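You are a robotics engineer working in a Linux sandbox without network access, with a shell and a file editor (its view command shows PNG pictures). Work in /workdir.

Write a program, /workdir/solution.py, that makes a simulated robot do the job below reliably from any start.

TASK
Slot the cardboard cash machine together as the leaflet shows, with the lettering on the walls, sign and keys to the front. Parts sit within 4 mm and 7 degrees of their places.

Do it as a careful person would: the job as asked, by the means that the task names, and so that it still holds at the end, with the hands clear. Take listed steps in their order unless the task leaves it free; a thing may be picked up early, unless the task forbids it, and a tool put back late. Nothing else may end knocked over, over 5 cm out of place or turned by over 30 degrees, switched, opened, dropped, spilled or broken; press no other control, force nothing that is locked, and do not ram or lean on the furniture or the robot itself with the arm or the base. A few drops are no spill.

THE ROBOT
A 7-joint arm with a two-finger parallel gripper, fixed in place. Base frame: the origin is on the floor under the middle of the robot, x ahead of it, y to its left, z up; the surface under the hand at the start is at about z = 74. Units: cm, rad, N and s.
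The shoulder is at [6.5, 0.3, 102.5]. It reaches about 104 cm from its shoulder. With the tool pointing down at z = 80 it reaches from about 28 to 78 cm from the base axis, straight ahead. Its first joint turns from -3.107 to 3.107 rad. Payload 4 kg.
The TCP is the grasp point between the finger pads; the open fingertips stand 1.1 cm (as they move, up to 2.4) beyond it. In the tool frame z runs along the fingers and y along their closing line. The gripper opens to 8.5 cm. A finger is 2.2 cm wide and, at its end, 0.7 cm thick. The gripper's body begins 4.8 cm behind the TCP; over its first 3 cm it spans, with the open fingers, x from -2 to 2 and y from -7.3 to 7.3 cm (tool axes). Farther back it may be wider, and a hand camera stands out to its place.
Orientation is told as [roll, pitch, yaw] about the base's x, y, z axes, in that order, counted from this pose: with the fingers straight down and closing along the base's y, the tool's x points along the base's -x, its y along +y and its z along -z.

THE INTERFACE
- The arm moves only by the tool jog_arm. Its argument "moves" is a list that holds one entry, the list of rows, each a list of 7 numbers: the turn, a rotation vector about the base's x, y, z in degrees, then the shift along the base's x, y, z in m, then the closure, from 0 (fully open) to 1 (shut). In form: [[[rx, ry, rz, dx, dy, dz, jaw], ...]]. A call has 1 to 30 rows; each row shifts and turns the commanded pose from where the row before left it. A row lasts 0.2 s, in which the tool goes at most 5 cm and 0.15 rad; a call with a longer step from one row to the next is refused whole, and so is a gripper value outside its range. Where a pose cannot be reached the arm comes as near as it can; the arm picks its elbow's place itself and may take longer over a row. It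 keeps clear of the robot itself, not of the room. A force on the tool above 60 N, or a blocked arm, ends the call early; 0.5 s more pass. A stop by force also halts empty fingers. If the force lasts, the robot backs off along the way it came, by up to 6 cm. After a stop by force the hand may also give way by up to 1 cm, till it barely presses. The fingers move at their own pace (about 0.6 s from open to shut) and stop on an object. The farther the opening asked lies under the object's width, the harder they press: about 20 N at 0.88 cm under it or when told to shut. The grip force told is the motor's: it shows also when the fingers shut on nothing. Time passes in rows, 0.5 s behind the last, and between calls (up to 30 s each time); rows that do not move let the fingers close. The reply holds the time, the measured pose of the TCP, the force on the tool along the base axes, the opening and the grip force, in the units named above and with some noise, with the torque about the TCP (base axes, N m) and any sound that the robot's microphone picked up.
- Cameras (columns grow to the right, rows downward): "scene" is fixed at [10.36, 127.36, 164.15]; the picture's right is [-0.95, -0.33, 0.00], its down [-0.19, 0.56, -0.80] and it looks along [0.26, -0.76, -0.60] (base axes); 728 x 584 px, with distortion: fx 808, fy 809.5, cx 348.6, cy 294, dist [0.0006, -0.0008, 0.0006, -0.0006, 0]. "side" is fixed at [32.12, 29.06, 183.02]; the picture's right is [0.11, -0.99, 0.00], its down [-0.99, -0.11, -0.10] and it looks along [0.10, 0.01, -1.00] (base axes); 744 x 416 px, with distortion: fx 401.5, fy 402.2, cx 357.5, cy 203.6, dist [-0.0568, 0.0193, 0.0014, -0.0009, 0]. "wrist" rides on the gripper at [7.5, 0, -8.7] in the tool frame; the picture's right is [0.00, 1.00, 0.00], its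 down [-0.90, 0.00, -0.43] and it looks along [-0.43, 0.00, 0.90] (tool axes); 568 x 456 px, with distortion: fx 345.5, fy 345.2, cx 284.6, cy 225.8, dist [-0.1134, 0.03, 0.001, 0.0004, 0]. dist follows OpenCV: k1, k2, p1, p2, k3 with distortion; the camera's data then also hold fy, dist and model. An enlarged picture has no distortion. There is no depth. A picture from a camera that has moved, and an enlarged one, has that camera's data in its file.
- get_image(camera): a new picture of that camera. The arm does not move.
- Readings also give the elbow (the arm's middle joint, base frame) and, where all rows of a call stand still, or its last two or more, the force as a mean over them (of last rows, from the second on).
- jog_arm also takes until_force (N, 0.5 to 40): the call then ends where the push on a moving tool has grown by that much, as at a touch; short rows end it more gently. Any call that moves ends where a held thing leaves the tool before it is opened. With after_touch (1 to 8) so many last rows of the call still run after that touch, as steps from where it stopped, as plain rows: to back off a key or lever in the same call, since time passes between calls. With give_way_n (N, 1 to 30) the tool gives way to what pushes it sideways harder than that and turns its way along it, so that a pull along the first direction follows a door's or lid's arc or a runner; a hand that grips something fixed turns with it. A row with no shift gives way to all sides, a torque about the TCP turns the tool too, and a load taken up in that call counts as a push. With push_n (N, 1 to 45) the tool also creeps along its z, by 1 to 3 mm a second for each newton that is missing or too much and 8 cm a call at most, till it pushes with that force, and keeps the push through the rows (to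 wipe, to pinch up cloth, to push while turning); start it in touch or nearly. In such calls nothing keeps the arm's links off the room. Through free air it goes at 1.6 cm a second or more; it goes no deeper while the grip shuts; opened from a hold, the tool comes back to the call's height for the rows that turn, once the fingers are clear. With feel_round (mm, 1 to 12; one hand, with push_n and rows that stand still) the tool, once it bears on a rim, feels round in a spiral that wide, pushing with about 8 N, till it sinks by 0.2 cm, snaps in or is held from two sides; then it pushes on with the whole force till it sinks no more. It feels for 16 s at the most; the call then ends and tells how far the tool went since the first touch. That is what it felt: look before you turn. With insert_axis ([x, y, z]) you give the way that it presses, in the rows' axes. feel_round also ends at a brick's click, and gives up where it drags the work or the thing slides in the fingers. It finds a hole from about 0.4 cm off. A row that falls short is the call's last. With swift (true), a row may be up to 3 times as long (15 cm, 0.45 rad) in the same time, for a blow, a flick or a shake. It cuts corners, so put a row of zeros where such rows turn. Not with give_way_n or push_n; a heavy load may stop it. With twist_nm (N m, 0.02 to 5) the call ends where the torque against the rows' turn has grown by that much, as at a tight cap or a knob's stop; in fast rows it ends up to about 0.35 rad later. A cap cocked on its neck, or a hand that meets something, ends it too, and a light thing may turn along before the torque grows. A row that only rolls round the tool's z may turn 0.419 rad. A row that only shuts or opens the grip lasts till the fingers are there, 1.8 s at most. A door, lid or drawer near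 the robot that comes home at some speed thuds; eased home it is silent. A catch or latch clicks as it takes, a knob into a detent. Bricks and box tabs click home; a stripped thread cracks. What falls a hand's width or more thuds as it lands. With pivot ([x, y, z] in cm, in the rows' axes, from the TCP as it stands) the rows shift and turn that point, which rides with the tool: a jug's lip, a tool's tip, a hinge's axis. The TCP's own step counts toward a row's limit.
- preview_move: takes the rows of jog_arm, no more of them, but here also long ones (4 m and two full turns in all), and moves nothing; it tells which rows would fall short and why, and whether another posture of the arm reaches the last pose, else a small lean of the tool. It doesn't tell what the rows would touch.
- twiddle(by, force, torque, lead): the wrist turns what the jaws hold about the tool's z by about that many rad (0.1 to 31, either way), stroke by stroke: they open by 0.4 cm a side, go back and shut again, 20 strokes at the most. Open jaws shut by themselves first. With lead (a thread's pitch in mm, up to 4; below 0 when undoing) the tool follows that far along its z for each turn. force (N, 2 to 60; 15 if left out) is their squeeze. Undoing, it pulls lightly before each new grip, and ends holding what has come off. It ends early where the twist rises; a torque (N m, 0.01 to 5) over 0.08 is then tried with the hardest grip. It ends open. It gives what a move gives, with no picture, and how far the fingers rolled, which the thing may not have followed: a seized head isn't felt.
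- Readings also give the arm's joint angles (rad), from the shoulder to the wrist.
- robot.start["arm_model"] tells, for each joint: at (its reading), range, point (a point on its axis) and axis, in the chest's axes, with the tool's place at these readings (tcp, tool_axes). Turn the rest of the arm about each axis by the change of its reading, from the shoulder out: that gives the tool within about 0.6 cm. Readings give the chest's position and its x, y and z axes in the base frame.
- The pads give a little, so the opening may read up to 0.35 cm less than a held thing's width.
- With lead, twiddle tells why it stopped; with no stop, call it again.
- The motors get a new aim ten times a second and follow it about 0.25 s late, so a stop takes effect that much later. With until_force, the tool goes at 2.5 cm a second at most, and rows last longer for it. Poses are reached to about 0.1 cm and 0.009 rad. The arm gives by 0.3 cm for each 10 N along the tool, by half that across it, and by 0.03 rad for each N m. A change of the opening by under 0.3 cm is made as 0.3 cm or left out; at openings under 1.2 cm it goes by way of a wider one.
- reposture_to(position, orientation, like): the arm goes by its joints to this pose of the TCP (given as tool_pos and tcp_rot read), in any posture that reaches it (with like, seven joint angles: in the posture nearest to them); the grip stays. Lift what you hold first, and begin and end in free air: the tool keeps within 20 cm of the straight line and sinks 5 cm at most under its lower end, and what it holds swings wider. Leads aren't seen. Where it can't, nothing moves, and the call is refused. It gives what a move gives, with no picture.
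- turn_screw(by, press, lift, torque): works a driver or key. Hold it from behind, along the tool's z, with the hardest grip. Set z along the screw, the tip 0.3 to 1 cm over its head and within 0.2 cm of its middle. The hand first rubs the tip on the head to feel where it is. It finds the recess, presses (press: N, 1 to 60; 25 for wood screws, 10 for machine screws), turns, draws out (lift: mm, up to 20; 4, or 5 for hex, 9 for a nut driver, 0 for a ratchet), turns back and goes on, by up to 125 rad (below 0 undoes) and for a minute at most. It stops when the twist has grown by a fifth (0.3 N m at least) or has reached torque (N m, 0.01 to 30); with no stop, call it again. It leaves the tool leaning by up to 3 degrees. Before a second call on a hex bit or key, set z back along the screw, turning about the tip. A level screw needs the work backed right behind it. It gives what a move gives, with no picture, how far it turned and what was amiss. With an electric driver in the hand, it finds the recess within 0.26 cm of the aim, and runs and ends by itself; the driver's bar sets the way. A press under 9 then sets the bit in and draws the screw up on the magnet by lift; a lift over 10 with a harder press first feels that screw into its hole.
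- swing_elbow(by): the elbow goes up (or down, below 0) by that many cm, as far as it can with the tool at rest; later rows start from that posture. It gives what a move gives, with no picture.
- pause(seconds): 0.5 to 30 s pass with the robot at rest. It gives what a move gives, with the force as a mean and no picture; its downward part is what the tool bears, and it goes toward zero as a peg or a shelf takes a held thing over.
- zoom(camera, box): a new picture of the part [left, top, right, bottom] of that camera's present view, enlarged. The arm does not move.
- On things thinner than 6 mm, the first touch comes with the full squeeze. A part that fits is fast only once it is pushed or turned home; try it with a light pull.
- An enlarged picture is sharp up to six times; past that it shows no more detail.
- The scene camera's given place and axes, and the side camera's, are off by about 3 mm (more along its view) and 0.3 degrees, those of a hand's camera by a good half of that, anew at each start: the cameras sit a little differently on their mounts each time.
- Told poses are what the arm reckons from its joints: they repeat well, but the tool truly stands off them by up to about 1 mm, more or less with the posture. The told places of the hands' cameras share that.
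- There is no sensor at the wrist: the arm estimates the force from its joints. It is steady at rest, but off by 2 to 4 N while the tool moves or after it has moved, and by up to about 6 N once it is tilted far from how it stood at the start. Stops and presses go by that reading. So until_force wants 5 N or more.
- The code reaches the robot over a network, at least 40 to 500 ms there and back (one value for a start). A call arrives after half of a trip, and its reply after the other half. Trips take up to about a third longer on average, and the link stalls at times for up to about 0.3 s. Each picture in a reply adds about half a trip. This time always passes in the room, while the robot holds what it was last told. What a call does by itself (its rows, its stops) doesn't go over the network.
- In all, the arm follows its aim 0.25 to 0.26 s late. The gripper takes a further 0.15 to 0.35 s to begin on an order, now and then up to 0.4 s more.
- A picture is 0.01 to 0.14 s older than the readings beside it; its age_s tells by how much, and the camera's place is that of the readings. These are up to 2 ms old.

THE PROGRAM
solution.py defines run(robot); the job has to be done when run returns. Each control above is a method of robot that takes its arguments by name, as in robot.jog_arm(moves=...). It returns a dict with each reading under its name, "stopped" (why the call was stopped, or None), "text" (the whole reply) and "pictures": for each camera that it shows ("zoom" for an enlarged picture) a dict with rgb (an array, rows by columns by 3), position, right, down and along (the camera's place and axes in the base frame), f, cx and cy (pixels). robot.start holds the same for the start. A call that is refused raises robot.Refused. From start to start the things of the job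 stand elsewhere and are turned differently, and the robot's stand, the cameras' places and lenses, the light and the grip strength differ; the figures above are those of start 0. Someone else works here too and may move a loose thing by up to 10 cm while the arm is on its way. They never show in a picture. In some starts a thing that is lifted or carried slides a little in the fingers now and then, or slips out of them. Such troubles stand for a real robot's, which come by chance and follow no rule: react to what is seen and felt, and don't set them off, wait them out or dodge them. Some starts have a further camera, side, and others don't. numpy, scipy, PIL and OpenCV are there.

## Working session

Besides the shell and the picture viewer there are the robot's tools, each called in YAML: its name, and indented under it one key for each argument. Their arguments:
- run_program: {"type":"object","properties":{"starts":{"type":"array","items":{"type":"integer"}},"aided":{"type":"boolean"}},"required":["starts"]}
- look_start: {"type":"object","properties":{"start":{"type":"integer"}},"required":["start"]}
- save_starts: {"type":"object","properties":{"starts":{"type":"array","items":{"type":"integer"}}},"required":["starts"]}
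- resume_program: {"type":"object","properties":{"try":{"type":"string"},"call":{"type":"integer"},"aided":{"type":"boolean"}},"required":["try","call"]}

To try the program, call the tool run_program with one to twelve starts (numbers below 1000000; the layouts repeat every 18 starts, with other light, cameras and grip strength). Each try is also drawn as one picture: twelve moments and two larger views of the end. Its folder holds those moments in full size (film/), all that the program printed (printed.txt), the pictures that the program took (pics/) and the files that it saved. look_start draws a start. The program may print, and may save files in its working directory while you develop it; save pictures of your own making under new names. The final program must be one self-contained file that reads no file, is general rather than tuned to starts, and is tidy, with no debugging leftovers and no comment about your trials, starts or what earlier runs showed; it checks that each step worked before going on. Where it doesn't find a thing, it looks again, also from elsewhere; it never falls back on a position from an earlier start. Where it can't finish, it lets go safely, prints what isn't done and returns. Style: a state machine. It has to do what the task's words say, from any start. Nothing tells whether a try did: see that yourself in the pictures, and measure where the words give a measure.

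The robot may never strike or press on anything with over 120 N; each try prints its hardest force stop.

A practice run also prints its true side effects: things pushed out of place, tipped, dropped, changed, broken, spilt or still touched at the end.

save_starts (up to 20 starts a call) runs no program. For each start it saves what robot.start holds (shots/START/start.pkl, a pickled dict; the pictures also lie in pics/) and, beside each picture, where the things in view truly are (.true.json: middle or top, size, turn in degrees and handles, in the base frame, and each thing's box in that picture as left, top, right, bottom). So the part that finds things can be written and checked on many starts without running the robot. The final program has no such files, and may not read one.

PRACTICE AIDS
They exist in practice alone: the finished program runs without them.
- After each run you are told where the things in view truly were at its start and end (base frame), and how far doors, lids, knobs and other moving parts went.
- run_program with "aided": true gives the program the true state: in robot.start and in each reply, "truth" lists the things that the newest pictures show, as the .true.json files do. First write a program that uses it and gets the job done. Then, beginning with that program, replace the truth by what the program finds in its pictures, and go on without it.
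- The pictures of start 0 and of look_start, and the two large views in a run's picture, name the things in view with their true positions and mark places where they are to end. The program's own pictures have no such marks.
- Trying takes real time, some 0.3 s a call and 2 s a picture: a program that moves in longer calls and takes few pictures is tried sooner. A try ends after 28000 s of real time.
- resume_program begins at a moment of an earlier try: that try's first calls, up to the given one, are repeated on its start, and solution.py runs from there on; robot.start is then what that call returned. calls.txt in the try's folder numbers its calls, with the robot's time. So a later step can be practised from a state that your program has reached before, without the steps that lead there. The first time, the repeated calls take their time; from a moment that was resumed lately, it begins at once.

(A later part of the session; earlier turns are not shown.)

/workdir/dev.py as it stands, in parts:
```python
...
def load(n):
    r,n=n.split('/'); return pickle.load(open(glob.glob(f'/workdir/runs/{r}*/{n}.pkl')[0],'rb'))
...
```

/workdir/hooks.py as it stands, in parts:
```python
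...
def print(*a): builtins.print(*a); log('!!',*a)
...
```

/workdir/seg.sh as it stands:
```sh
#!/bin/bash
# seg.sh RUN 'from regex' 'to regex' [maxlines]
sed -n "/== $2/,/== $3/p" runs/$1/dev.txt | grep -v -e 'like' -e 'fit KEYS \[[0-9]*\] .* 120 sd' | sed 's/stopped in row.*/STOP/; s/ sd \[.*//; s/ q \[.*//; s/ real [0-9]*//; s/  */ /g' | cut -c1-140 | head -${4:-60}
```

View /workdir/v/o.png

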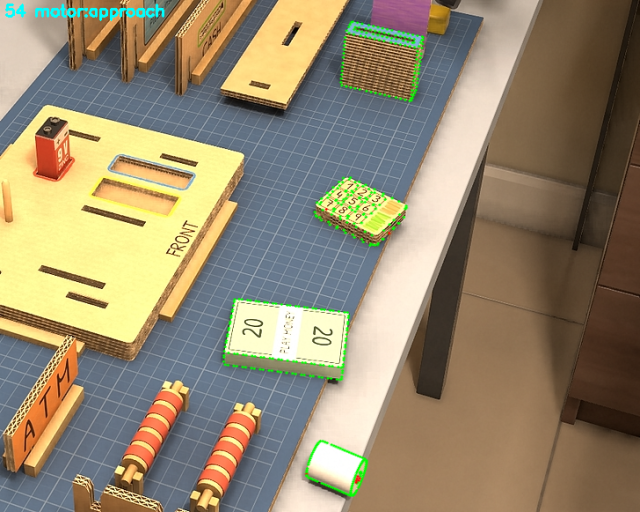

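```bash
cd /workdir && cat src/d_arm.py; cat src/e_plan.py
```

```text
# ----------------------------------------------------------------------------
# The arm
# ----------------------------------------------------------------------------

DOWN = np.diag([-1.0, 1.0, -1.0])
UPPER_ARM, FOREARM, WRIST = 42.08, 31.43, 30.95
FIRM = 15.0


class Setback(Exception):
    """A step did not work as planned."""


@lru_cache(None)
def limb(length):
    return Shape(Prism('z', -5, length + 5, circle(0, 0, 12, 8)))


class Chain:
    """The arm's kinematics, from the model that the robot tells."""

    def __init__(self, start):
        model = start['arm_model']
        chest = pose(start['chest position'], np.array(start['chest axes']).T)
        self.at, self.range = np.array(model['at']), np.array(model['range'])
        self.points = apply(chest, model['point'])
        self.axes = unit(np.array(model['axis']) @ chest[:3, :3].T)
        self.tool = chest @ pose(model['tcp'], Rotation.from_matrix(np.array(model['tool_axes']).T).as_matrix())
        self.shoulder = np.r_[self.points[0, :2], self.points[1, 2]]

    def stretch(self, tools):
        """For tool poses and a raised elbow: the wrist's distance from the shoulder, its bend and its roll."""
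        y, z = tools[..., :3, 1], tools[..., :3, 2]
        out = tools[..., :3, 3] - WRIST * z - self.shoulder
        distance = norm(out, axis=-1, keepdims=True)
        up = unit(Z - unit(out) * unit(out)[..., 2:])
        along = (FOREARM ** 2 - UPPER_ARM ** 2 + distance ** 2) / (2 * distance)
        forearm = unit(along * unit(out) - np.sqrt((FOREARM ** 2 - along ** 2).clip(0)) * up)
        hinge = np.cross(up, out)
        hinge = unit(hinge - (forearm + z) * (hinge * z).sum(-1, keepdims=True)
                     / (1 + (forearm * z).sum(-1, keepdims=True)))
        roll = np.arctan2((np.cross(hinge, y) * z).sum(-1), -(hinge * y).sum(-1))
        swivel = np.cross(forearm, z)
        roll_alone = np.arctan2((np.cross(swivel, y) * z).sum(-1), -(swivel * y).sum(-1))
        bend = np.arccos((forearm * z).sum(-1).clip(-1, 1))
        return distance[..., 0], bend, np.where(bend > 0.5, roll_alone, roll)

    def within_reach(self, T, nearest, farthest):
        """The pose, shifted level toward the shoulder or away from it as far as the reach demands."""
        out = T[:3, 3] - WRIST * T[:3, 2] - self.shoulder
        level = np.sqrt(max(np.clip(norm(out), nearest, farthest) ** 2 - out[2] ** 2, 0))
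        return shifted(T, np.r_[unit(out[:2]) * level - out[:2], 0])

    def forward(self, joints):
        """The tool's pose, and a point on each joint's axis with its direction."""
        T, points, axes = np.eye(4), [], []
        for p, a, R in zip(self.points, self.axes,
                           Rotation.from_rotvec(self.axes * (joints - self.at)[:, None]).as_matrix()):
            points.append(apply(T, p))
            axes.append(T[:3, :3] @ a)
            T = T @ pose(p - R @ p, R)
        return T @ self.tool, np.array(points), np.array(axes)

    def limbs(self, joints):
        """The arm's links as bodies, from the stand to the wrist."""
        points = self.forward(joints)[1]
        ends = [self.shoulder - 40 * Z, self.shoulder, points[3], points[5]]
        return [(limb(round(norm(b - a))), pose(a, Rotation.align_vectors([b - a], [Z])[0].as_matrix()))
                for a, b in zip(ends, ends[1:])]

    def solve(self, goal, joints):
        """Joint angles near the given ones that reach the goal, or None."""
        for _ in range(80):
            T, points, axes = self.forward(joints)
            error = np.r_[(goal - T)[:3, 3] / 30, Rotation.from_matrix(goal[:3, :3] @ T[:3, :3].T).as_rotvec()]
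            if norm(error) < 0.001:
                return joints
            J = np.vstack([np.cross(axes, T[:3, 3] - points).T / 30, axes.T])
            change = J.T @ np.linalg.solve(J @ J.T + 1e-4 * np.eye(6), error)
            joints = np.clip(joints + change * min(1, 0.3 / np.abs(change).max()), *self.range.T)
        return None

    def upright(self, goal):
        """A posture for the goal with the elbow up and the joints clear of their stops."""
        heading = np.arctan2(*(goal[:2, 3] - self.shoulder[:2])[::-1])
        found = [self.solve(goal, np.array([heading + e / 2, 0.6, e, 1.2, -e / 2, 1.2, last]))
                 for e in (0, 0.5, -0.5) for last in (-2, 0, 2)]
        return min((q for q in found if q is not None), default=None, key=lambda q: abs(q[2]) + 0.2 * abs(q[4])
                   - 4 * min(0.3, np.minimum(q - self.range[:, 0], self.range[:, 1] - q).min()))


class Arm:
    """Moves the tool through poses, and keeps the latest readings."""

    def __init__(self, robot):
        self.robot, self.chain, self.jaw = robot, Chain(robot.start), 0.0
        self.stiffnesses = []
        self.note(robot.start)

    def note(self, reply):
        self.tool = pose(reply['tool_pos'], Rotation.from_euler('xyz', reply['tcp_rot']).as_matrix() @ DOWN)
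        self.reading, self.joints = self.tool, np.array(reply['joint angles'])
        self.width, self.squeeze = reply['gripper_width'], reply['grip_force']

    def rows(self, poses, stride, radians):
        rows, last = [], self.tool
        for T in poses:
            shift = (T - last)[:3, 3]
            rotation = Rotation.from_matrix(T[:3, :3] @ last[:3, :3].T).as_rotvec()
            n = max(1, int(np.ceil(max(norm(shift) / stride, norm(rotation) / radians))))
            rows += [np.r_[np.degrees(rotation) / n, shift / 100 / n, self.jaw].tolist()] * n
            last = T
        return rows

    def reaches(self, way, then=()):
        """Whether the arm can follow the way, and then go through further poses."""
        rows = self.rows([*thinned(np.array(way), 30 - len(then)), *then], 100, 3.2)
        return 'fall short' not in self.robot.preview_move(moves=[rows])['text']

    def move(self, *poses, stride=4.6, **options):
        """Go through the poses. Tells whether nothing stopped the arm."""
        rows = self.rows(poses, stride, 0.145)
        for i in range(0, len(rows), 30):
            reply = self.robot.jog_arm(moves=[rows[i:i + 30]], **options)
            self.note(self.robot.pause(seconds=1) if 'left the tool' in (reply['stopped'] or '') else reply)
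            if reply['stopped'] or 'out of reach' in reply['text']:
                return False
        return True

    def set_jaw(self, width):
        """The opening for the moves to come; at 0 the fingers shut on what is between them."""
        self.jaw = float(np.clip(1 - width / 8.55, 0, 1)) if width < OPEN else 0.0

    def grip(self, width):
        self.set_jaw(width)
        self.move(self.tool)

    def pinch(self, width):
        """Close on a thing with a force that card can bear. Tells whether the fingers hold it.

        The force grows with how far the opening lies under the width; each grip shows how fast.
        """
        under = FIRM / np.median(self.stiffnesses or [60])
        for _ in range(3):
            self.grip(width - 0.045 - under)
            if self.squeeze < 1.5 or not max(0.12, width - 0.4) < self.width < width + 0.25:
                return False
            if self.jaw < 1:
                self.stiffnesses.append(np.clip(self.squeeze / under, 17, 80))
            if self.squeeze > 0.6 * FIRM:
                break
            under = min(under * FIRM / self.squeeze, under + 0.5)
            self.grip(width + 0.4)
        return self.squeeze > 3

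    def reposture(self, goal):
        joints = self.chain.upright(goal)
        if joints is None:
            raise Setback('no posture reaches the goal')
        angles = Rotation.from_matrix(goal[:3, :3] @ DOWN).as_euler('xyz')
        self.note(self.robot.reposture_to(position=goal[:3, 3].tolist(), orientation=angles.tolist(),
                                          like=joints.tolist()))


class Eyes:
    """Takes pictures, and keeps what is known of the cameras' true poses."""

    def __init__(self, robot, arm):
        self.robot, self.arm = robot, arm
        self.lenses = {name: View(robot.start['pictures'][name]) for name in ('wrist', 'scene')}
        self.mounts = {name: np.eye(4) for name in self.lenses}
        self.on_hand, self.discords = inv(arm.tool) @ self.lenses['wrist'].told, []

    def camera(self, name, tool):
        return (tool @ self.on_hand if name == 'wrist' else self.lenses[name].told) @ self.mounts[name]

    def pixels(self, name, points, tool):
        return self.lenses[name].project(points, self.camera(name, tool))

    def discord(self, position):
        """How far the hand camera's told places steadily lie from where the arm's readings put them."""
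        tool = self.arm.reading
        self.discords.append(np.c_[tool[:3, :3], np.eye(3), position - (tool @ self.on_hand)[:3, 3]])
        rows = np.vstack(self.discords)
        return rows[-3:, :6] @ np.linalg.lstsq(rows[:, :6], rows[:, 6], rcond=0.02)[0]

    def look(self, name, points=None):
        """A view of a camera: whole, or enlarged round the points."""
        if points is None:
            picture = self.robot.get_image(camera=name)['pictures'][name]
        else:
            size = self.lenses[name].size
            pixels = self.pixels(name, points, self.arm.tool).clip(0, size)
            low, high = pixels.min(0), pixels.max(0)
            half = size * np.clip(((high - low + 8) / size).max(), 1 / 6, 0.98) / 2
            middle = np.clip((low + high) / 2, half, size - half)
            box = np.rint(np.r_[middle - half, middle + half]).astype(int).tolist()
            picture = self.robot.zoom(camera=name, box=box)['pictures']['zoom']
        if name == 'wrist':
            picture = {**picture, 'position': picture['position'] - self.discord(np.array(picture['position']))}
        view = View(picture, self.mounts[name])
        if name == 'wrist':
            self.arm.tool = view.told @ inv(self.on_hand)
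        view.hand = [(hand(round(self.arm.width, 1), name != 'wrist'), self.arm.tool)]
        if name != 'wrist':
            view.hand += self.arm.chain.limbs(self.arm.joints)
        return view


# ----------------------------------------------------------------------------
# Ways through the air
# ----------------------------------------------------------------------------

NEAREST, FARTHEST = 25.5, 73.0
SURFACE = 74.0
CRUISE = SURFACE + 8.5


def swing_and_twist(T):
    """The tool's lean from straight down, as a rotation vector, and its turn about the vertical."""
    lean = unit(np.cross(-Z, T[:3, 2])) * np.arccos(np.clip(-T[2, 2], -1, 1))
    R = Rotation.from_rotvec(-lean).as_matrix() @ T[:3, :3] @ DOWN
    return lean, np.arctan2(R[1, 0], R[0, 0])


class Pilot:
    """Brings the hand, with what it holds, to a pose: up, across and down."""

    def __init__(self, arm):
        self.arm, self.chain = arm, arm.chain

    def legs(self, start, goal, height, turns):
        (lean0, twist0), (lean1, twist1) = swing_and_twist(start), swing_and_twist(goal)
        twist = (twist1 - twist0 + np.pi) % (2 * np.pi) - np.pi + 2 * np.pi * turns
        a, b = (shifted(T, (0, 0, max(0, height - T[2, 3]))) for T in (start, goal))
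        n = int(np.ceil(max(norm((b - a)[:3, 3]) / 4.2, np.hypot(twist, norm(lean1 - lean0)) / 0.135, 1)))
        far = np.clip(self.chain.stretch(np.array([start, goal]))[0] + (0.5, 0), 71.5, FARTHEST + 0.2)
        near = np.clip(self.chain.stretch(np.array([start, goal]))[0], 0, 29)

        def limited(T, share):
            return self.chain.within_reach(T, *(np.interp(share, (0, 1), v) for v in (near, far)))

        def vertical(A, B, share):
            count = int(np.ceil(abs(B[2, 3] - A[2, 3]) / 4.2))
            return [limited(between(A, B, (i + 1) / count), share) for i in range(count)]

        across = []
        for s in np.arange(1, n + 1) / n:
            lean = Rotation.from_rotvec(lean0 + s * (lean1 - lean0)).as_matrix()
            across.append(limited(pose((a + s * (b - a))[:3, 3],
                                       lean @ turn(Z, np.degrees(twist0 + s * twist)) @ DOWN), s))
        return vertical(start, a, 0), across, vertical(b, goal, 1)

    def plan(self, start, goal, turns, movers, obstacles):
        """The lowest way that is clear. movers: shapes with their poses in the tool's frame."""
        def gaps(T):
            return np.array([obstacles.gap(shape, T @ at, 1.6) for shape, at in movers])

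        def hanging(T):
            return T[2, 3] - min(apply(T @ at, shape.corners)[:, 2].min() for shape, at in movers)

        first, last = (np.minimum(gaps(T), 0.4) - 0.12 for T in (start, goal))
        lowest = max(start[2, 3], goal[2, 3])
        if norm((goal - start)[:2, 3]) > 4:
            lowest = max(lowest, CRUISE + max(hanging(start), hanging(goal)))
        for height in lowest + np.arange(0, 32, 2.0):
            up, across, down = self.legs(start, goal, height, turns)
            legs = (([start, *up][-1:] + across, 1.5), (up, first), (down, last))
            if all((gaps(T) > need).all() for leg, need in legs for T in leg):
                return [*up, *up[-1:], *across, *across[-1:], *down][:-1] + [goal]
        return None

    def ways(self, goal):
        """Whole turns to add to the shortest twist, the likeliest first."""
        start = self.arm.tool
        twist = (swing_and_twist(goal)[1] - swing_and_twist(start)[1] + np.pi) % (2 * np.pi) - np.pi
        wrists = [T[:3, 3] - WRIST * T[:3, 2] - self.chain.shoulder for T in (start, goal)]
        heading = np.diff(np.unwrap([np.arctan2(w[1], w[0]) for w in wrists]))[0]
        roll = self.arm.joints[6] + self.arm.joints[4] * np.cos(self.arm.joints[5]) + twist - heading
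        return sorted((0, -1, 1), key=lambda turns: abs(roll + 2 * np.pi * turns) + 0.1 * abs(turns))[:2]

    def fly(self, goal, obstacles, movers, then=()):
        """Go to the goal in a posture from which the poses in `then` can be reached."""
        for turns in self.ways(goal):
            way = self.plan(self.arm.tool, goal, turns, movers, obstacles)
            if way and self.arm.reaches(way, then):
                return self.arm.move(*way)
        return self.fly_by_joints(goal, obstacles, movers, then)

    def fly_by_joints(self, goal, obstacles, movers, then):
        """Change the posture high above everything, then come down."""
        height = obstacles.high[1:, 2].max() + 10 + max(norm(s.high - s.low) for s, _ in movers[1:] or [(PADS, 0)])
        high = [self.chain.within_reach(shifted(T, (0, 0, max(0, height - T[2, 3]))), 32, 62)
                for T in (self.arm.tool, goal)]
        way = self.plan(self.arm.tool, high[0], 0, movers, obstacles)
        if way is None or not self.arm.move(*way):
            return False
        self.arm.reposture(high[1])
        way = self.plan(self.arm.tool, goal, 0, movers, obstacles)
        if way is None or not self.arm.reaches(way, then):
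            raise Setback('no clear way for the arm')
        return self.arm.move(*way)

    def vantage(self, target, distance, heading, camera):
        """A tool pose from which the hand's camera has the target above the fingers in its picture."""
        R = turn(Z, heading) @ DOWN
        T = pose(-R @ (distance * unit((-0.25, 0, 1)) + camera[:3, 3]), R)
        axis = np.cross(Z, self.chain.shoulder - target)
        leaning = np.array([pose(target, turn(axis, lean)) @ T for lean in sorted(range(-24, 49, 4), key=abs)])
        reach, bend, _ = self.chain.stretch(leaning)
        return leaning[np.argmax((reach > 30) & (reach < 71) & (bend < 1.9))]
```

```bash
cd /workdir && cat src/b_parts.py; cat src/e_qgrasp.py
```

```text
# ----------------------------------------------------------------------------
# The kit. Its frame: origin in the middle of the base's top, x to the back,
# y to the left. Each part has these axes when it sits in its place.
# ----------------------------------------------------------------------------

MAT, TABLE = -1.8, -2.6
BOARD = 0.3


def notch(u, edge, end, width=0.68):
    """A slot with a flared mouth, for an outline that runs along `edge` toward lower u."""
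    w, flare = width / 2, edge + 0.5 * np.sign(end - edge)
    return [(u + w + 0.2, edge), (u + w, flare), (u + w, end),
            (u - w, end), (u - w, flare), (u - w - 0.2, edge)]


def tab(u, edge, end, width):
    """A tab with cut corners, for an outline that runs along `edge` toward lower u."""
    w, cut = width / 2, end - 0.4 * np.sign(end - edge)
    return [(u + w, edge), (u + w, cut), (u + w - 0.2, end),
            (u - w + 0.2, end), (u - w, cut), (u - w, edge)]


def cross_wall(height, slots, holes=(), paint=()):
    h = height / 2
    outline = [(10.2, -h), *notch(8.5, -h, slots - h), *notch(-8.5, -h, slots - h),
               (-10.2, -h), (-10.2, h), (10.2, h)]
    return Shape(Prism('x', -BOARD, BOARD, outline, holes), paint=paint)


BASE_SLOTS = [rect(x, y, 3.06, 0.65) for x in (-4.2, 4.2) for y in (-8.5, 8.5)] \
    + [rect(-2.25, y, 5.06, 0.65) for y in (6.8, -0.45)]
POCKETS = {'red': (4.5, -4.03, 1.82, 2.75), 'yellow': (-2.82, -3.15, 6.3, 2.31),
           'blue': (-2.82, -6.35, 6.3, 1.92)}
PEG = (4.8, 3.0)
BASE = Shape(Prism('z', -0.6, 0, rounded(0, 0, 17.65, 22.43, 0.5),
                   BASE_SLOTS + [rect(*p) for p in POCKETS.values()]),
             Prism('z', 0, 3.6, circle(*PEG, 0.6, 16), rims=(True, False)))
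PAINTED_RINGS = [Prism('z', 0, 0.002, rounded(x, y, w + 0.54, h + 0.54, 0.5), rims=(False, True))
                 for x, y, w, h in POCKETS.values()]
BASE.edges = np.vstack([BASE.edges[BASE.edges[:, 0, 2] > -0.01], *(ring.edges(0.3) for ring in PAINTED_RINGS)])

BATTERY = Shape(Prism('z', -2.38, 2.0, rounded(0, 0, 1.7, 2.6, 0.2), colour='red'),
                *(Prism('z', 2.0, 2.4, circle(0, y, 0.7, 12), colour='any', rims=(False, False))
                  for y in (-0.65, 0.65)), spacing=0.15, paint=[box((-1, 1), (-2, 2), (1, 3), 'any')])
MOTOR = Shape(*soft_box((-1.26, 0, 0), (3.63, 2.2, 1.9), 0.2, 'yellow'),
              Prism('x', 0.555, 2.63, circle(0, 0, 1.92), colour='metal'),
              Prism('x', 2.63, 3.08, circle(0, 0, 1.92), colour='metal', rims=(False, True)), spacing=0.15)
ROLL = Shape(Prism('z', -1.5, 1.5, circle(0, 0, 2.43), [circle(0, 0, 0.8, 16)], 'white'), spacing=0.15)
SLEEVE = Shape(Prism('z', -2.7, 2.7, rect(0, 0, 6.2, 1.8), [rect(0, 0, 5.15, 0.55)]), spacing=0.2,
               paint=[box((-4, 4), (-1, 1), (2.65, 3), 'blue')])
MONEY = Shape(box((-4, 4), (-2.6, 2.6), (-0.6, 0.6), 'mint'), spacing=0.2,
              paint=[box((-0.8, 0.8), (-3, 3), (-1, 1), 'any')])
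KEYS = Shape(Prism('z', -0.3, 0.6, rounded(0, 0, 4.4, 5.6, 0.3)),
             Prism('z', -0.6, -0.28, rounded(0, 0, 4.2, 5.4, 0.3), rims=(True, False)),
             *(Prism('z', 0.6, 0.602, rounded(x, y, 1.25, 1.15, 0.3), rims=(False, True))
               for x in (-1.35, 0, 1.35) for y in (-0.5, 0.75, 2)),
             spacing=0.2, paint=[box((-1.9, 0.3), (-2.5, -1.5), (0.55, 1), 'green')])
BEARER = Shape(Prism('y', -BOARD, BOARD, [
    (3.6, 2.6), *notch(2.2, 2.6, 0.65, 0.66), *notch(-2.2, 2.6, 0.65, 0.66), (-3.6, 2.6),
    (-3.6, -1.4), *tab(0, -1.4, -2.55, 5.0)[::-1], (3.6, -1.4)]), spacing=0.15)
ROLLER = Shape(Prism('y', -4.4, 4.4, circle(0, 0, 0.6, 16)), Prism('y', -3.15, 3.15, circle(0, 0, 1.66)),
               *(Prism('y', y - 0.42, y + 0.42, circle(0, 0, 1.8), colour='red')
                 for y in 1.22 * np.arange(-2, 3)), spacing=0.2)
SIDE = Shape(Prism('y', -BOARD, BOARD, np.add((0, -6.92), [
    (7.8, 14), *notch(6.6, 14, 11), *tab(4.8, 14, 15, 1.6), *notch(3, 14, 11), (1.8, 14), (1.8, 6),
    *tab(-2.5, 6, 7, 2.4), *notch(-6.6, 6, 3), (-7.8, 6), (-7.8, 0),
    *tab(-4.2, 0, -1.15, 3)[::-1], *tab(4.2, 0, -1.15, 3)[::-1], (7.8, 0)])), spacing=0.2)
FRONT = cross_wall(6, 3, [rect(3.2, 0.48, 5.8, 0.75)])
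BACK = cross_wall(14, 11)
SCREEN = cross_wall(8, 5, paint=[box((-1, -0.2), (-6.6, 6.6), (-2.3, 3.1), 'teal')])
KNOB = (0.2, 5.8)
DECK_HOLES = [rect(0.65, y, 2.52, 0.74) for y in (-8.5, 8.5)] + [rect(0.35, -6.35, 5.2, 0.5)]
DECK = Shape(Prism('z', -0.3, 0.3, rect(0, 0, 9.3, 20.4), DECK_HOLES + [rect(0.15, 0.5, 4.52, 5.72)]),
             Prism('z', -0.28, 0, rect(0.15, 0.5, 4.7, 5.9), rims=(False, False)),
             Prism('z', 0.3, 1.8, circle(*KNOB, 1.8), rims=(True, False)))
CARD = Shape(Prism('y', -0.15, 0.15, [(-2.5, 4.1), (2.5, 4.1), *tab(0, 0, -4.1, 5)[1:-1]], colour='purple'),
             spacing=0.15)
ROOF = Shape(Prism('z', -0.3, 0.3, rect(0, 0, 5.8, 20.4),
                   [rect(0, y, 1.72, 0.74) for y in (-8.5, 8.5)] + [rect(0, 0, 0.65, 4.05)]))
SIGN = Shape(Prism('x', -BOARD, BOARD, [(4.5, -1.12), *tab(0, -1.12, -2.27, 4), (-4.5, -1.12),
                                        (-4.5, 2.28), (4.5, 2.28)]),
             spacing=0.2, paint=[box((-1, -0.2), (-5, 5), (-1.1, 3), 'orange')])
PANELS = (BEARER, SIDE, FRONT, BACK, SCREEN, CARD, SIGN)
SPINDLES = {ROLL: 2, ROLLER: 1}


def rails(x, y, axis, length, gap=0.36):
    """The two low rails between which a panel stands."""
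    spans = [((-length / 2, length / 2), s * np.array([gap, gap + 0.8])) for s in (-1, 1)]
    return [box(x + np.array(u), y + np.array(v), (MAT, MAT + 0.9))
            for u, v in (s if axis == 'x' else s[::-1] for s in spans)]


FIXTURES = Shape(
    box((-8.8, 8.8), (-11.2, 11.2), (MAT, -0.6)),
    *(box((s * 8.85, s * 9.7), (-6.6, 6.6), (MAT, -0.9)) for s in (-1, 1)),
    *(box((-5.2, 5.2), (s * 11.25, s * 12.1), (MAT, -0.9)) for s in (-1, 1)),
    *(r for x in (0, 5, 10) for r in rails(x, -29, 'y', 16.4)),
    *(r for y in (25.3, 29.5) for r in rails(-15, y, 'x', 5.8)),
    *(r for y in (34, 38.5) for r in rails(-12, y, 'x', 12.5)),
    *rails(-6.1, 19, 'y', 7.2), *rails(-15.4, -32.4, 'x', 4, 0.2),
    *(box((x - 0.85, x + 0.85), (y - 0.3, y + 0.3), (MAT, 0)) for x in (-18, -13) for y in (13.7, 21.3)),
    spacing=0.6)
CUTTING_MAT = Shape(box((-21.3, 12.1), (-40.9, 40.7), (TABLE, MAT)), spacing=0.6)
TABLE_TOP = box((-40, 60), (-90, 90), (TABLE - 5, TABLE))
LEAFLET = Prism('y', -22, 24, [(17, TABLE), (30, 30), (45, TABLE)])
WALL = box((-70, 60), (-75, -63), (TABLE, 70))
CLOTHS = [box((5, 25), (45, 62), (TABLE, 6.5)), box((5, 30), (-62, -42), (TABLE, 0.5))]
ROOM = Shape(TABLE_TOP, LEAFLET, WALL, *CLOTHS, spacing=3)


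def faces(axes, size, middle=(0, 0, 0)):
    """Pinches across a block. A pinch is the prism between the pads, with its pose on the part."""
    return [(Prism('xyz'[k], -size[k] / 2, size[k] / 2, rect(0, 0, *np.delete(size, k) - 0.2)), pose(middle))
            for k in map('xyz'.index, axes)]


def diameters(diameter, height, middle=(0, 0, 0)):
    """Pinches across an upright cylinder."""
    prism = Prism('y', -diameter / 2, diameter / 2, rect(0, 0, 0.3, height - 0.2))
    return [(prism, pose(middle, turn(Z, a))) for a in range(0, 180, 20)]


class Part:
    """A part of the kit.

    place: where its middle belongs. gates: the heights above that at which it has to find an
    opening, each with how far it may then be off along x and y. hosts: the parts that take it.
    rack: where the kit has it standing, if it has a rack. pinches: how it can be held, besides
    by its faces if it is a panel. twins: turns that leave it the same. entry: the height from
    which it goes straight down, by default its first gate. shy: how far to the front of its
    place it comes down, to pass a wall. detour: a way in that spares the arm's reach.
    """

    def __init__(self, name, shape, place, gates, hosts=(), rack=None, pinches=(),
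                 twins=(np.eye(3),), entry=None, shy=0.0, detour=None):
        self.name, self.shape, self.place, self.gates, self.hosts = name, shape, pose(place), gates, hosts
        self.rack = None if rack is None else pose(rack)
        self.pinches = [(shape.prisms[0], np.eye(4))] * (shape in PANELS) + list(pinches)
        self.twins, self.shy = [pose(R=R) for R in twins], shy
        self.ways = [np.array([*way, (0, 0, 0)], float) for way in ([(0, 0, entry or max(gates))], detour) if way]


HALF_TURNS = [turn(Z, 0), turn(Z, 180)]
ALL_TURNS = [turn(Z, a) @ turn(X, b) for a in range(0, 360, 60) for b in (0, 180)]
FREE = 9.0
BEARERS, SIDES = ('right bearer', 'left bearer'), ('right side wall', 'left side wall')

# In the order of the leaflet.
PARTS = [
    Part('battery', BATTERY, (*POCKETS['red'][:2], 1.8), {0.6: (0.08, 0.08)},
         pinches=faces('xy', (1.7, 2.6, 4.4), (0, 0, -0.2)), twins=HALF_TURNS),
    Part('motor', MOTOR, (*POCKETS['yellow'][:2], 0.35), {0.6: (0.08, 0.08)},
         pinches=faces('yz', (3.5, 2.2, 1.9), (-1.25, 0, 0))),
    Part('receipt roll', ROLL, (*PEG, 1.5), {3.6: (0.2, 0.2)}, pinches=diameters(2.4, 3), twins=ALL_TURNS, entry=4),
    Part('card sleeve', SLEEVE, (*POCKETS['blue'][:2], 2.1), {0.6: (0.08, 0.08)},
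         pinches=faces('xy', (6.2, 1.8, 5.4)), twins=HALF_TURNS),
    *(Part(name, BEARER, (-2.25, y, 1.4), {1.15: (0.18, 0.07)}, (), (-15, rack, MAT + 2.55),
           faces('x', (7.2, 0.72, 4), (0, 0, 0.6)) + faces('z', (3.2, 0.72, 5.15)))
      for name, y, rack in zip(BEARERS, (-0.45, 6.8), (25.3, 29.5))),
    *(Part(f'{name} roller', ROLLER, (x, 3.175, 2.35), {1.95: (0.15, 0.12)}, BEARERS, (rack, 17.5, -0.3),
           faces('x', (1.8, 5.8, 0.5))) for name, x, rack in (('back', -0.05, -18), ('front', -4.45, -13))),
    Part('money', MONEY, (-2.1, 3.175, 3.85), {0.75: (0.15, 0.15)}, pinches=faces('xy', (8, 5.2, 1.2)),
         twins=HALF_TURNS),
    *(Part(name, SIDE, (0, y, 6.92), {1.15: (0.18, 0.07)}, (), (-12, rack, MAT + 8.07),
           faces('x', (6, 0.72, 8), (4.8, 0, 3.08)) + faces('z', (2.8, 0.72, 6), (0.3, 0, -3.92)))
      for name, y, rack in zip(SIDES, (-8.5, 8.5), (34, 38.5))),
    Part('front wall', FRONT, (-6.6, 0, 3), {3: (0.15, 0.15)}, SIDES, (0, -29, MAT + 3),
         faces('z', (0.72, 14, 6)), entry=6),
    Part('back wall', BACK, (6.6, 0, 7), {11: (FREE, 0.15), 3: (0.15, FREE)}, SIDES, (10, -29, MAT + 7),
         entry=14, detour=[(-2.4, 0, 15), (-2.4, 0, 12), (0, 0, 5.5)]),
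    Part('screen', SCREEN, (3, 0, 10), {5: (FREE, 0.15), 3: (0.15, FREE)}, SIDES, (5, -29, MAT + 4),
         faces('z', (0.72, 14, 8)), entry=8),
    Part('deck', DECK, (-3.15, 0, 6.3), {1.0: (0.15, 0.09)}, SIDES, (5.8, 28.5, -0.3),
         diameters(1.8, 1.4, (*KNOB, 1)), shy=1.0),
    Part('card', CARD, (-2.82, -6.35, 4.5), {6.2: (0.15, 0.11), 4.4: (0.15, 0.11)}, ('deck',),
         (-15.4, -32.4, MAT + 4.1), faces('x', (5, 0.42, 7.4))),
    Part('key block', KEYS, (-3, 0.5, 6.9), {0.3: (0.08, 0.08)}, ('deck',), pinches=faces('xy', (4.4, 5.6, 1.2))),
    Part('roof', ROOF, (4.8, 0, 14.3), {1.0: (0.18, 0.09)}, SIDES, (-6.7, -29, -0.3),
         faces('x', (5.8, 20.4, 0.6))),
    Part('sign', SIGN, (4.8, 0, 15.72), {1.15: (0.07, 0.18)}, ('roof',), (-6.1, 19, MAT + 2.27),
         faces('z', (0.72, 3.6, 4.55))),
]


# ----------------------------------------------------------------------------
# The hand, in the tool's frame
# ----------------------------------------------------------------------------

OPEN = 8.5


def tip(width):
    """How far the fingertips stand beyond the TCP at this opening."""
    return np.sqrt(5.75 ** 2 - (3.7 - (OPEN - width) / 2) ** 2) - 3.3


def pad_prisms(width):
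    t = tip(width)
    outline = [(-1.1, t - 3.75), (1.1, t - 3.75), *rounded(0, t - 1, 2.2, 2, 0.37)[8:]]
    return [Prism('y', *sorted((s * width / 2, s * (width / 2 + 0.64))), outline) for s in (-1, 1)]


def finger_prisms(width):
    h, t = width / 2, tip(width)
    link = np.array([(h + 0.1, t - 3.8), (h + 1.4, t - 3.8), (h + 1.4, t - 4.7), (2, -8), (0.6, -8),
                     (h + 0.1, t - 4.8)])
    outer = np.array([(h + 0.7, t - 3.7), (h + 2.9, t - 4.3), (h + 3.2, t - 4.9), (6.8, t - 9),
                      (6.5, t - 10.3), (3, -9), (h + 0.7, t - 5.2)])
    rib = np.array(rect(h + 1.0, t - 2.4, 0.8, 3.6))
    return pad_prisms(width) + [Prism('x', -x, x, outline * (s, 1)) for s in (-1, 1)
                                for x, outline in ((0.8, rib), (1.7, link), (1.2, outer))]


PALM = [Prism('x', -2, 2, [(-2.2, -4.8), (2.2, -4.8), (4.2, -8), (4.2, -10.2), (-4.2, -10.2), (-4.2, -8)]),
        Prism('z', -33, -10.1, circle(0, 0, 8, 12)), box((-5.4, -3), (-1.7, 1.7), (-12, -8.2)),
        box((3, 7.7), (-4.6, 4.6), (-16.5, -14))]
EYE = (7.5, 0, -8.7)
LENS = box((3.5, 9.8), (-1.7, 1.7), (-12.2, -8.2))


@lru_cache(None)
def hand(width, lens=True):
    return Shape(*finger_prisms(width), *PALM, *[LENS] * lens)


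PADS = Shape(*pad_prisms(OPEN), spacing=0.15)


# ----------------------------------------------------------------------------
# Choosing how to hold a part
# ----------------------------------------------------------------------------

STEEPEST = 66
HOVER = 1.2


@lru_cache(None)
def holds(part):
    """Tool poses in the part's frame that pinch it, with their widths and how poorly each one holds."""
    tools, widths, costs = [], [], []
    for prism, at in part.pinches:
        width = prism.hi - prism.lo
        uv = grid(prism.low + 0.04, prism.high, 0.12, 0)[:, :2]
        uv = uv[prism.encloses(uv)]
        middle = (prism.axes @ apply(inv(at), part.shape.middle))[:2]
        edgewise = width > 3 and np.ptp(uv, axis=0).min() < 0.7
        depths = (0.15, 0.3, 0.45) * int(edgewise) + (0.6, 0.8, 1.05, 1.4, 1.8, 2.3, 2.8)
        for angle in np.radians(np.arange(0, 360, 7.5)):
            ahead, aside = np.array([np.cos(angle), np.sin(angle)]), np.array([-np.sin(angle), np.cos(angle)])
            s, t = uv @ ahead, uv @ aside
            z = np.r_[ahead, 0] @ prism.axes
            for offset in (t.min() + t.max()) / 2 + np.arange(-12, 13) * np.clip(np.ptp(t) / 8, 0.4, 0.9):
                strip = np.abs(t - offset) < 1.05
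                for depth in depths if strip.any() else ():
                    reach = s[strip].min() + depth
                    patch = uv[strip & (s < reach - 0.1)]
                    if len(patch) < (3 if edgewise else 14) or reach > s[strip].max() + 0.6:
                        continue
                    centre = patch.mean(0)
                    cost = 0.5 / max(norm(patch.std(0)), 0.3 * edgewise) + 0.1 * norm(centre - middle) + 0.12 * width \
                        + edgewise * (1.5 + 2 * max(0, 0.6 - depth) + max(0, 1 - len(patch) / 14)) \
                        + 0.8 * abs(centre @ aside - offset) + 0.3 * max(0, reach - centre @ ahead - 1.3)
                    tcp = np.r_[ahead * (reach - tip(width)) + aside * offset, 0] @ prism.axes
                    for y in (prism.axes[2], -prism.axes[2]):
                        toward_camera = (prism.axes @ np.cross(y, z))[:2] @ aside
                        end_unseen = width < 1 and ((t[s < reach + 1] - offset) * toward_camera).max() > 7.7
                        tools.append(at @ pose(tcp, np.c_[np.cross(y, z), y, z]))
                        widths.append(width)
                        costs.append(cost + 0.35 * end_unseen)
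    return np.array(tools), np.array(widths), np.array(costs)


class Grasp:
    """tool: the tool's pose in the part's frame. taken, goal: the part's poses when gripped and when let go.

    way: the part's offsets from the goal as it goes in. opening, release: the openings before and after.
    gates: as a part's, if the goal is not its place.
    """

    def __init__(self, tool, width, taken, goal, way, opening, release, cost):
        self.tool, self.width, self.taken, self.goal, self.way = tool, width, taken, goal, way
        self.opening, self.release, self.cost, self.gates = opening, release, cost, None


def along(way, height):
    """The offset at a height of a way that leads down."""
    return np.r_[[np.interp(height, way[::-1, 2], way[::-1, i]) for i in (0, 1)], height]


def swayed(way, gate, offset):
    """The way, bent so as to meet leaning walls at a gate and to set them upright below it."""
    heights = np.unique([*way[:, 2], gate, gate - 3])[::-1]
    return np.array([along(way, z) + offset * np.clip((z - gate) / 3 + 1, 0, z / gate) for z in heights])


def strain(chain, tools):
    """How awkward each tool pose is for the arm: infinite where it cannot be taken."""
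    lean = np.degrees(np.arccos((-tools[:, 2, 2]).clip(-1, 1)))
    reach, bend, roll = chain.stretch(tools)
    cost = 0.004 * lean + 0.12 * (reach - 69.5).clip(0) + 0.08 * (30 - reach).clip(0) \
        + 2 * (bend - 1.8).clip(0) + 0.8 * (np.abs(roll) - 2.3).clip(0)
    return np.where((lean < STEEPEST) & (reach > NEAREST) & (reach < FARTHEST) & (bend < 1.98), cost, np.inf)


def room(obstacles, opening, poses):
    """The least gap, up to 0.5 cm, that the hand leaves at any of the poses."""
    shape, least = hand(round(min(opening, OPEN), 1)), 0.5
    for T in poses:
        least = min(least, obstacles.gap(shape, T, 0.5)) if least > 0.1 else least
    return least


def best_opening(obstacles, tool, width, gaps):
    """The most room that the open hand can have on its way in to a pose, and the opening for it."""
    way = [tool @ pose((0, 0, -back)) for back in (0, 1.5, 3.5)]
    most, opening = max((round(room(obstacles, w, way), 2), -w) for w in np.clip(width + 2 * np.array(gaps), 1.3, OPEN))
    return most, -opening


def choose_grasp(chain, part, here, taken, goals, way, bodies, shunned=()):
    """The best grasp that takes the part from here along a way into one of the goals, or None.

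    shunned: the tool's poses on the part in grasps that have failed.
    """
    if not goals:
        return None
    tools, widths, costs = holds(part)
    for failed in shunned:
        costs = costs + 0.5 * ((tools[:, :3, :3] * failed[:3, :3]).sum((1, 2)) > 2.85)
    tips = np.array([np.c_[np.full_like(widths, x), s * (widths / 2 + y), tip(widths) - z, np.ones_like(widths)]
                     for x, y, z in ((0.75, 0.2, 0), (-0.75, 0.2, 0), (1.1, 0.6, 0.4), (-1.1, 0.6, 0.4))
                     for s in (-1, 1)])
    tips = np.einsum('nij,knj->nki', tools[:, :3], tips)
    bodies = [(shape, shifted(T, -0.07 * Z * (part.shape is CARD and shape is CUTTING_MAT))) for shape, T in bodies]
    others, at_pick, at_taken, *at_goals = (Obstacles([*bodies, *[(part.shape, T)] * (T is not None)])
                                            for T in (None, here, taken, *goals))

    def priced(T, obstacles, lift, costs):
        costs = costs + (strain(chain, T @ tools) + strain(chain, shifted(T @ tools, lift))) / 2
        usable = np.flatnonzero(np.isfinite(costs))
        if len(usable):
            costs[usable[obstacles.gaps(apply(T, tips[usable]), 0.2).min(1) < 0.12]] = np.inf
        return costs

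    @lru_cache(None)
    def picking(i):
        if room(at_taken, widths[i] + 0.3, [taken @ tools[i]]) < 0.12:
            return 0, OPEN
        return best_opening(at_pick, taken @ tools[i], widths[i], (0.3, 0.5, 0.75, 1.1))

    def placing(g, i):
        tool = goals[g] @ tools[i]
        held = room(others, widths[i], [shifted(tool, along(way, z)) for z in np.arange(0, way[0, 2] + 1, 2.0)])
        if held < 0.12:
            return 0, OPEN
        most, opening = best_opening(at_goals[g], tool, widths[i], (0.3, 0.55))
        return min(most, held), opening

    def hidden(g, i):
        hover = shifted(goals[g], way[0] + HOVER * Z)
        points, eye = apply(hover, thinned(part.shape.edges[:, 0], 30)), apply(hover @ tools[i], EYE)
        return np.any([shape.blocks(T, points, eye) for shape, T in bodies], 0).mean()

    costs = priced(taken, at_taken, 2.5 * Z, costs)
    table = np.array([priced(T, at, way[0] + HOVER * Z, costs + 0.3 * (1 + (T @ tools)[:, 2, 2]))
                      for T, at in zip(goals, at_goals)])
    best = None
    for flat in np.argsort(table, axis=None)[:min(np.isfinite(table).sum(), 1500)]:
        g, i = np.unravel_index(flat, table.shape)
        if best and table[g, i] > best.cost - 0.05:
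            break
        first, opening = picking(i)
        last, release = placing(g, i) if first >= 0.12 else (0, OPEN)
        cost = table[g, i] + 1.5 * sum(max(0, min(0.45, (OPEN - widths[i]) / 2) - r) for r in (first, last))
        cost += 2 * hidden(g, i) if last >= 0.12 else np.inf
        if cost < (best.cost if best else np.inf):
            best = Grasp(tools[i], widths[i], taken, goals[g], way, opening, release, cost)
    return best


def tipped(chain, part, here):
    """The pose of a standing panel when it leans a little toward the robot, as its rails allow."""
    normal = part.shape.prisms[0].axes[2]
    toward = normal * np.sign(normal @ apply(inv(here), chain.shoulder))
    foot = pose((0, 0, part.shape.low[2] + 0.4))
    return here @ foot @ pose(R=turn(np.cross(Z, toward), 2.5)) @ inv(foot)
```

```bash
cd /workdir && for d in runs/01[678]*; do echo -n "$d: "; sed -n '/== receipt roll:grip/,/== receipt roll:carry/p' $d/dev.txt | grep -v 'un=' | grep -o 'w [0-9.]* [0-9.]*' | head -6 | tr '\n' ';'; echo; done; grep -h -o '"size[^]]*]' shots/13/pics/000_scene.true.json | head -5; python - <<'E'
import json,glob
for s in (2,5,7,8,11,13,15):
    for f in glob.glob(f'shots/{s}/pics/*scene.true.json'):
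        for x in json.load(open(f))['things']:
            if 'roll' in x['name'] and 'receipt' in x['name']: print(s,{k:v for k,v in x.items() if k!='box'})
E
```

```text
runs/016_start1: w 3.92 0.0;w 2.41 19.3;w 2.41 18.6;
runs/016_start14: w 3.92 0.2;w 2.23 2.9;w 2.84 0.1;w 2.23 19.3;w 2.23 20.3;
runs/016_start20: w 3.93 0.1;w 2.37 20.0;w 2.37 20.6;
runs/016_start22: w 3.91 0.0;w 2.41 16.7;w 2.41 16.4;
runs/017_start23: w 3.32 0.1;w 2.24 3.5;w 2.81 0.1;w 2.19 32.9;w 2.19 33.5;
runs/017_start24: w 3.84 0.1;w 2.35 17.5;w 2.35 17.5;
runs/017_start25: w 4.6 0.0;w 2.33 17.8;w 2.92 2.2;
runs/017_start27: w 3.91 0.0;w 2.23 22.3;w 2.23 21.6;
runs/017_start28: w 3.93 0.1;w 2.39 18.0;w 2.39 17.9;
runs/017_start29: w 4.61 0.1;w 2.35 18.4;w 2.35 19.0;
runs/017_start31: w 4.6 0.0;w 2.2 2.9;w 2.79 0.0;w 2.2 20.8;w 2.2 20.4;
runs/017_start34: w 3.93 0.1;w 2.28 21.1;w 2.28 20.4;
runs/018_start14: w 3.92 0.1;w 2.38 17.6;w 2.38 17.3;
runs/018_start25: w 4.6 0.0;w 2.21 2.5;w 2.81 0.0;w 2.21 25.8;w 2.21 25.8;
runs/018_start31: w 4.6 0.0;w 2.24 1.0;w 4.64 0.0;w 5.24 0.0;w 8.51 0.0;w 8.51 0.0;
runs/018_start34: 
"size": [6.2, 2.2, 1.9]
"size": [2.6, 1.7, 4.8]
"size": [1.8, 6.2, 5.4]
"size": [2.4, 2.4, 3.0]
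"size": [7.2, 5.2, 0.6]
2 {'name': 'white receipt roll', 'centre': [32.3, -10.7, 75.5], 'size': [2.4, 2.4, 3.0], 'yaw': 140.0, 'tilt': 0, 'foot_top_z': [74.0, 77.0]}
5 {'name': 'white receipt roll', 'centre': [32.0, 7.7, 75.5], 'size': [2.4, 2.4, 3.0], 'yaw': 74.0, 'tilt': 0, 'foot_top_z': [74.0, 77.0]}
7 {'name': 'white receipt roll', 'centre': [35.8, 8.5, 75.1], 'size': [2.4, 2.4, 3.0], 'yaw': -88.0, 'tilt': 90, 'foot_top_z': [73.5, 76.7]}
8 {'name': 'white receipt roll', 'centre': [30.2, 14.6, 75.1], 'size': [2.4, 2.4, 3.0], 'yaw': 96.0, 'tilt': 90, 'foot_top_z': [73.5, 76.7]}
11 {'name': 'white receipt roll', 'centre': [37.2, 7.2, 75.5], 'size': [2.4, 2.4, 3.0], 'yaw': -6.0, 'tilt': 0, 'foot_top_z': [74.0, 77.0]}
13 {'name': 'white receipt roll', 'centre': [40.6, 38.9, 75.1], 'size': [2.4, 2.4, 3.0], 'yaw': 83.0, 'tilt': 90, 'foot_top_z': [73.5, 76.7]}
15 {'name': 'white receipt roll', 'centre': [35.1, 12.4, 75.1], 'size': [2.4, 2.4, 3.0], 'yaw': -79.0, 'tilt': 90, 'foot_top_z': [73.5, 76.7]}
```

```bash
cd /workdir && ./seg.sh 018_start25 'card:plan' 'key block:plan' 400 | grep -v -e 'un=' -e 'fit group' | awk 'NR<32 || /==|!!|find|choose_grasp/' | cut -c1-150 | head -120
```

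```text
== card:plan call 355
 choose_grasp c1.16 w0.3 o1.3 r1.3 tcp[0.00 0.00 5.02] z[-0.00 0.00 -1.00] cam[ 1.00 0.00 -0.00] 1s
== card:approach call 355
 357 jog 12 t 626.3 [44.53, -13.37, 87.63] F [0.3, -0.6, 2.9] w 1.24 0.1
 fit CARD [358] [-0.00 0.10 -0.02 4.44 -0.04 -0.29] 0.96/0.66 141
== card:grip call 359
 360 jog 1 t 628.6 [44.63, -13.92, 87.18] F [-0.6, -0.3, 2.0] w 1.27 0.0 1s 
 363 jog 1 t 633.5 [44.55, -13.64, 83.87] F [0.1, -0.8, 3.8] w 0.29 27.5 3s 
 364 jog 2 t 634.8 off [-12.60 -25.75 -0.38] rot [ 4.43 -0.04 -0.23] F [0.8, -1.2, 0.3] w 0.29 27.6 3s 
== card:carry call 364
 366 jog 13 t 638.5 off [0.04 0.09 7.40] rot [ 0.13 -0.21 0.13] F [-0.7, -0.7, 1.3] w 0.29 28.0
== card:align call 366
 fit CARD [367, 368] [-0.05 -0.04 0.07 0.24 0.66 -0.08] 0.98/0.68 377
 fit CARD [367, 368] [-0.07 -0.04 0.11 0.23 0.71 -0.09] 0.98/0.68 373
 fit CARD [367, 368] [-0.00 0.00 0.00 0.06 0.05 -0.02] 0.98/0.68 376
== card:insert call 368
 369 jog 2 t 642.0 off [0.02 0.02 6.61] rot [ 0.10 -0.03 -0.39] F [-0.7, -1.7, 2.2] w 0.29 27.9 5s 
 376 jog 1 t 655.5 off [-0.09 -0.05 4.47] rot [ 0.22 0.03 -0.39] F [-0.4, -0.9, 1.5] w 0.29 27.6 4s 
== card:align call 376
 fit CARD [377, 378] [-0.05 0.00 0.05 -0.09 0.57 0.13] 0.98/0.69 289
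 fit CARD [377, 378] [-0.05 0.01 0.07 -0.08 0.57 0.11] 0.98/0.70 290
 fit CARD [377, 378] [-0.01 -0.00 0.01 -0.04 -0.03 0.07] 0.99/0.70 293
== card:insert call 378
 379 jog 2 t 658.9 off [0.05 0.06 4.33] rot [-0.04 -0.07 0.30] F [-1.1, -0.4, 1.8] w 0.29 27.4 8s 
 386 jog 1 t 670.5 off [-0.01 0.00 4.32] rot [ 0.08 -0.42 0.30] F [-0.7, -1.1, 1.1] w 0.29 28.0 4s 
== card:align call 386
 fit CARD [387, 388] [-0.06 0.02 0.01 0.02 0.96 0.11] 1.00/0.70 289
 fit CARD [387, 388] [-0.06 0.02 0.01 0.02 0.98 0.10] 1.00/0.70 289
 fit CARD [387, 388] [-0.00 -0.00 -0.00 -0.01 -0.00 0.05] 1.00/0.70 289
== card:insert call 388
 389 jog 2 t 673.9 off [-0.02 0.04 4.34] rot [0.03 0.01 0.31] F [-0.9, -1.2, 2.4] w 0.29 27.8 8s 
== card:align call 396
== card:insert call 398
== card:align call 406
== card:insert call 408
== card:align call 416
== card:insert call 418
== card:align call 426
== card:insert call 428
== card:align call 436
!! card: it does not go in
== card:recover call 436
== card:release call 436
== card:verify call 438
!! card: it is not where it was let go
== card:recover call 440
== card:choose call 441
== card:scan call 441
 find card 5 None [(0.45, -2.9, -5.7, 8.5), (0.41, -1.3, -5.6, 9.2), (0.35, -2.9, -5.0, 10.1)] 16s
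 find card 12 None [(0.66, -2.9, -5.7, 8.5), (0.54, -1.3, -5.6, 9.1), (0.53, -1.3, -5.6, 9.0)] 18s
 find card 20 None [(0.68, -2.9, -5.7, 8.5), (0.52, -3.4, -26.4, 0.6), (0.52, -3.4, -26.0, 0.7)] 29s
 find card 28 None [(0.68, -2.9, -5.7, 8.5), (0.53, -3.4, -26.6, 0.8), (0.52, -3.4, -26.2, 0.7)] 33s
!! card: it is nowhere to be seen
== card:recover call 509
== card:choose call 510
== card:scan call 510
 find card 5 None [(0.53, -1.4, -5.7, 8.9), (0.51, -2.9, -5.4, 9.4), (0.48, -1.3, -5.5, 9.2)] 17s
 find card 12 None [(0.66, -2.9, -5.7, 8.5), (0.6, -1.3, -5.7, 9.0), (0.59, -1.3, -5.5, 9.2)] 18s
 find card 20 None [(0.7, -2.9, -5.7, 8.5), (0.65, -0.7, -25.7, 1.9), (0.62, 0.3, -27.2, 1.1)] 31s
 find card 28 [ -2.90 -5.68 8.49 -20.60 -0.23 -0.39] [(0.7, -2.9, -5.7, 8.5), (0.65, -0.7, -25.8, 1.9), (0.63, 0.3, -27.4, 1.1)] 38s
== card:plan call 578
== card:inspect call 578
== card:choose call 588
== card:plan call 588
 choose_grasp c1.50 w0.3 o1.3 r1.3 tcp[-0.19 0.00 5.30] z[ 0.38 0.00 -0.92] cam[0.92 0.00 0.38] 0s
== card:approach call 588
== card:grip call 592
== card:carry call 597
== card:align call 599
== card:insert call 601
== card:release call 605
== card:verify call 607
== card:choose call 609
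== key block:plan call 609
```

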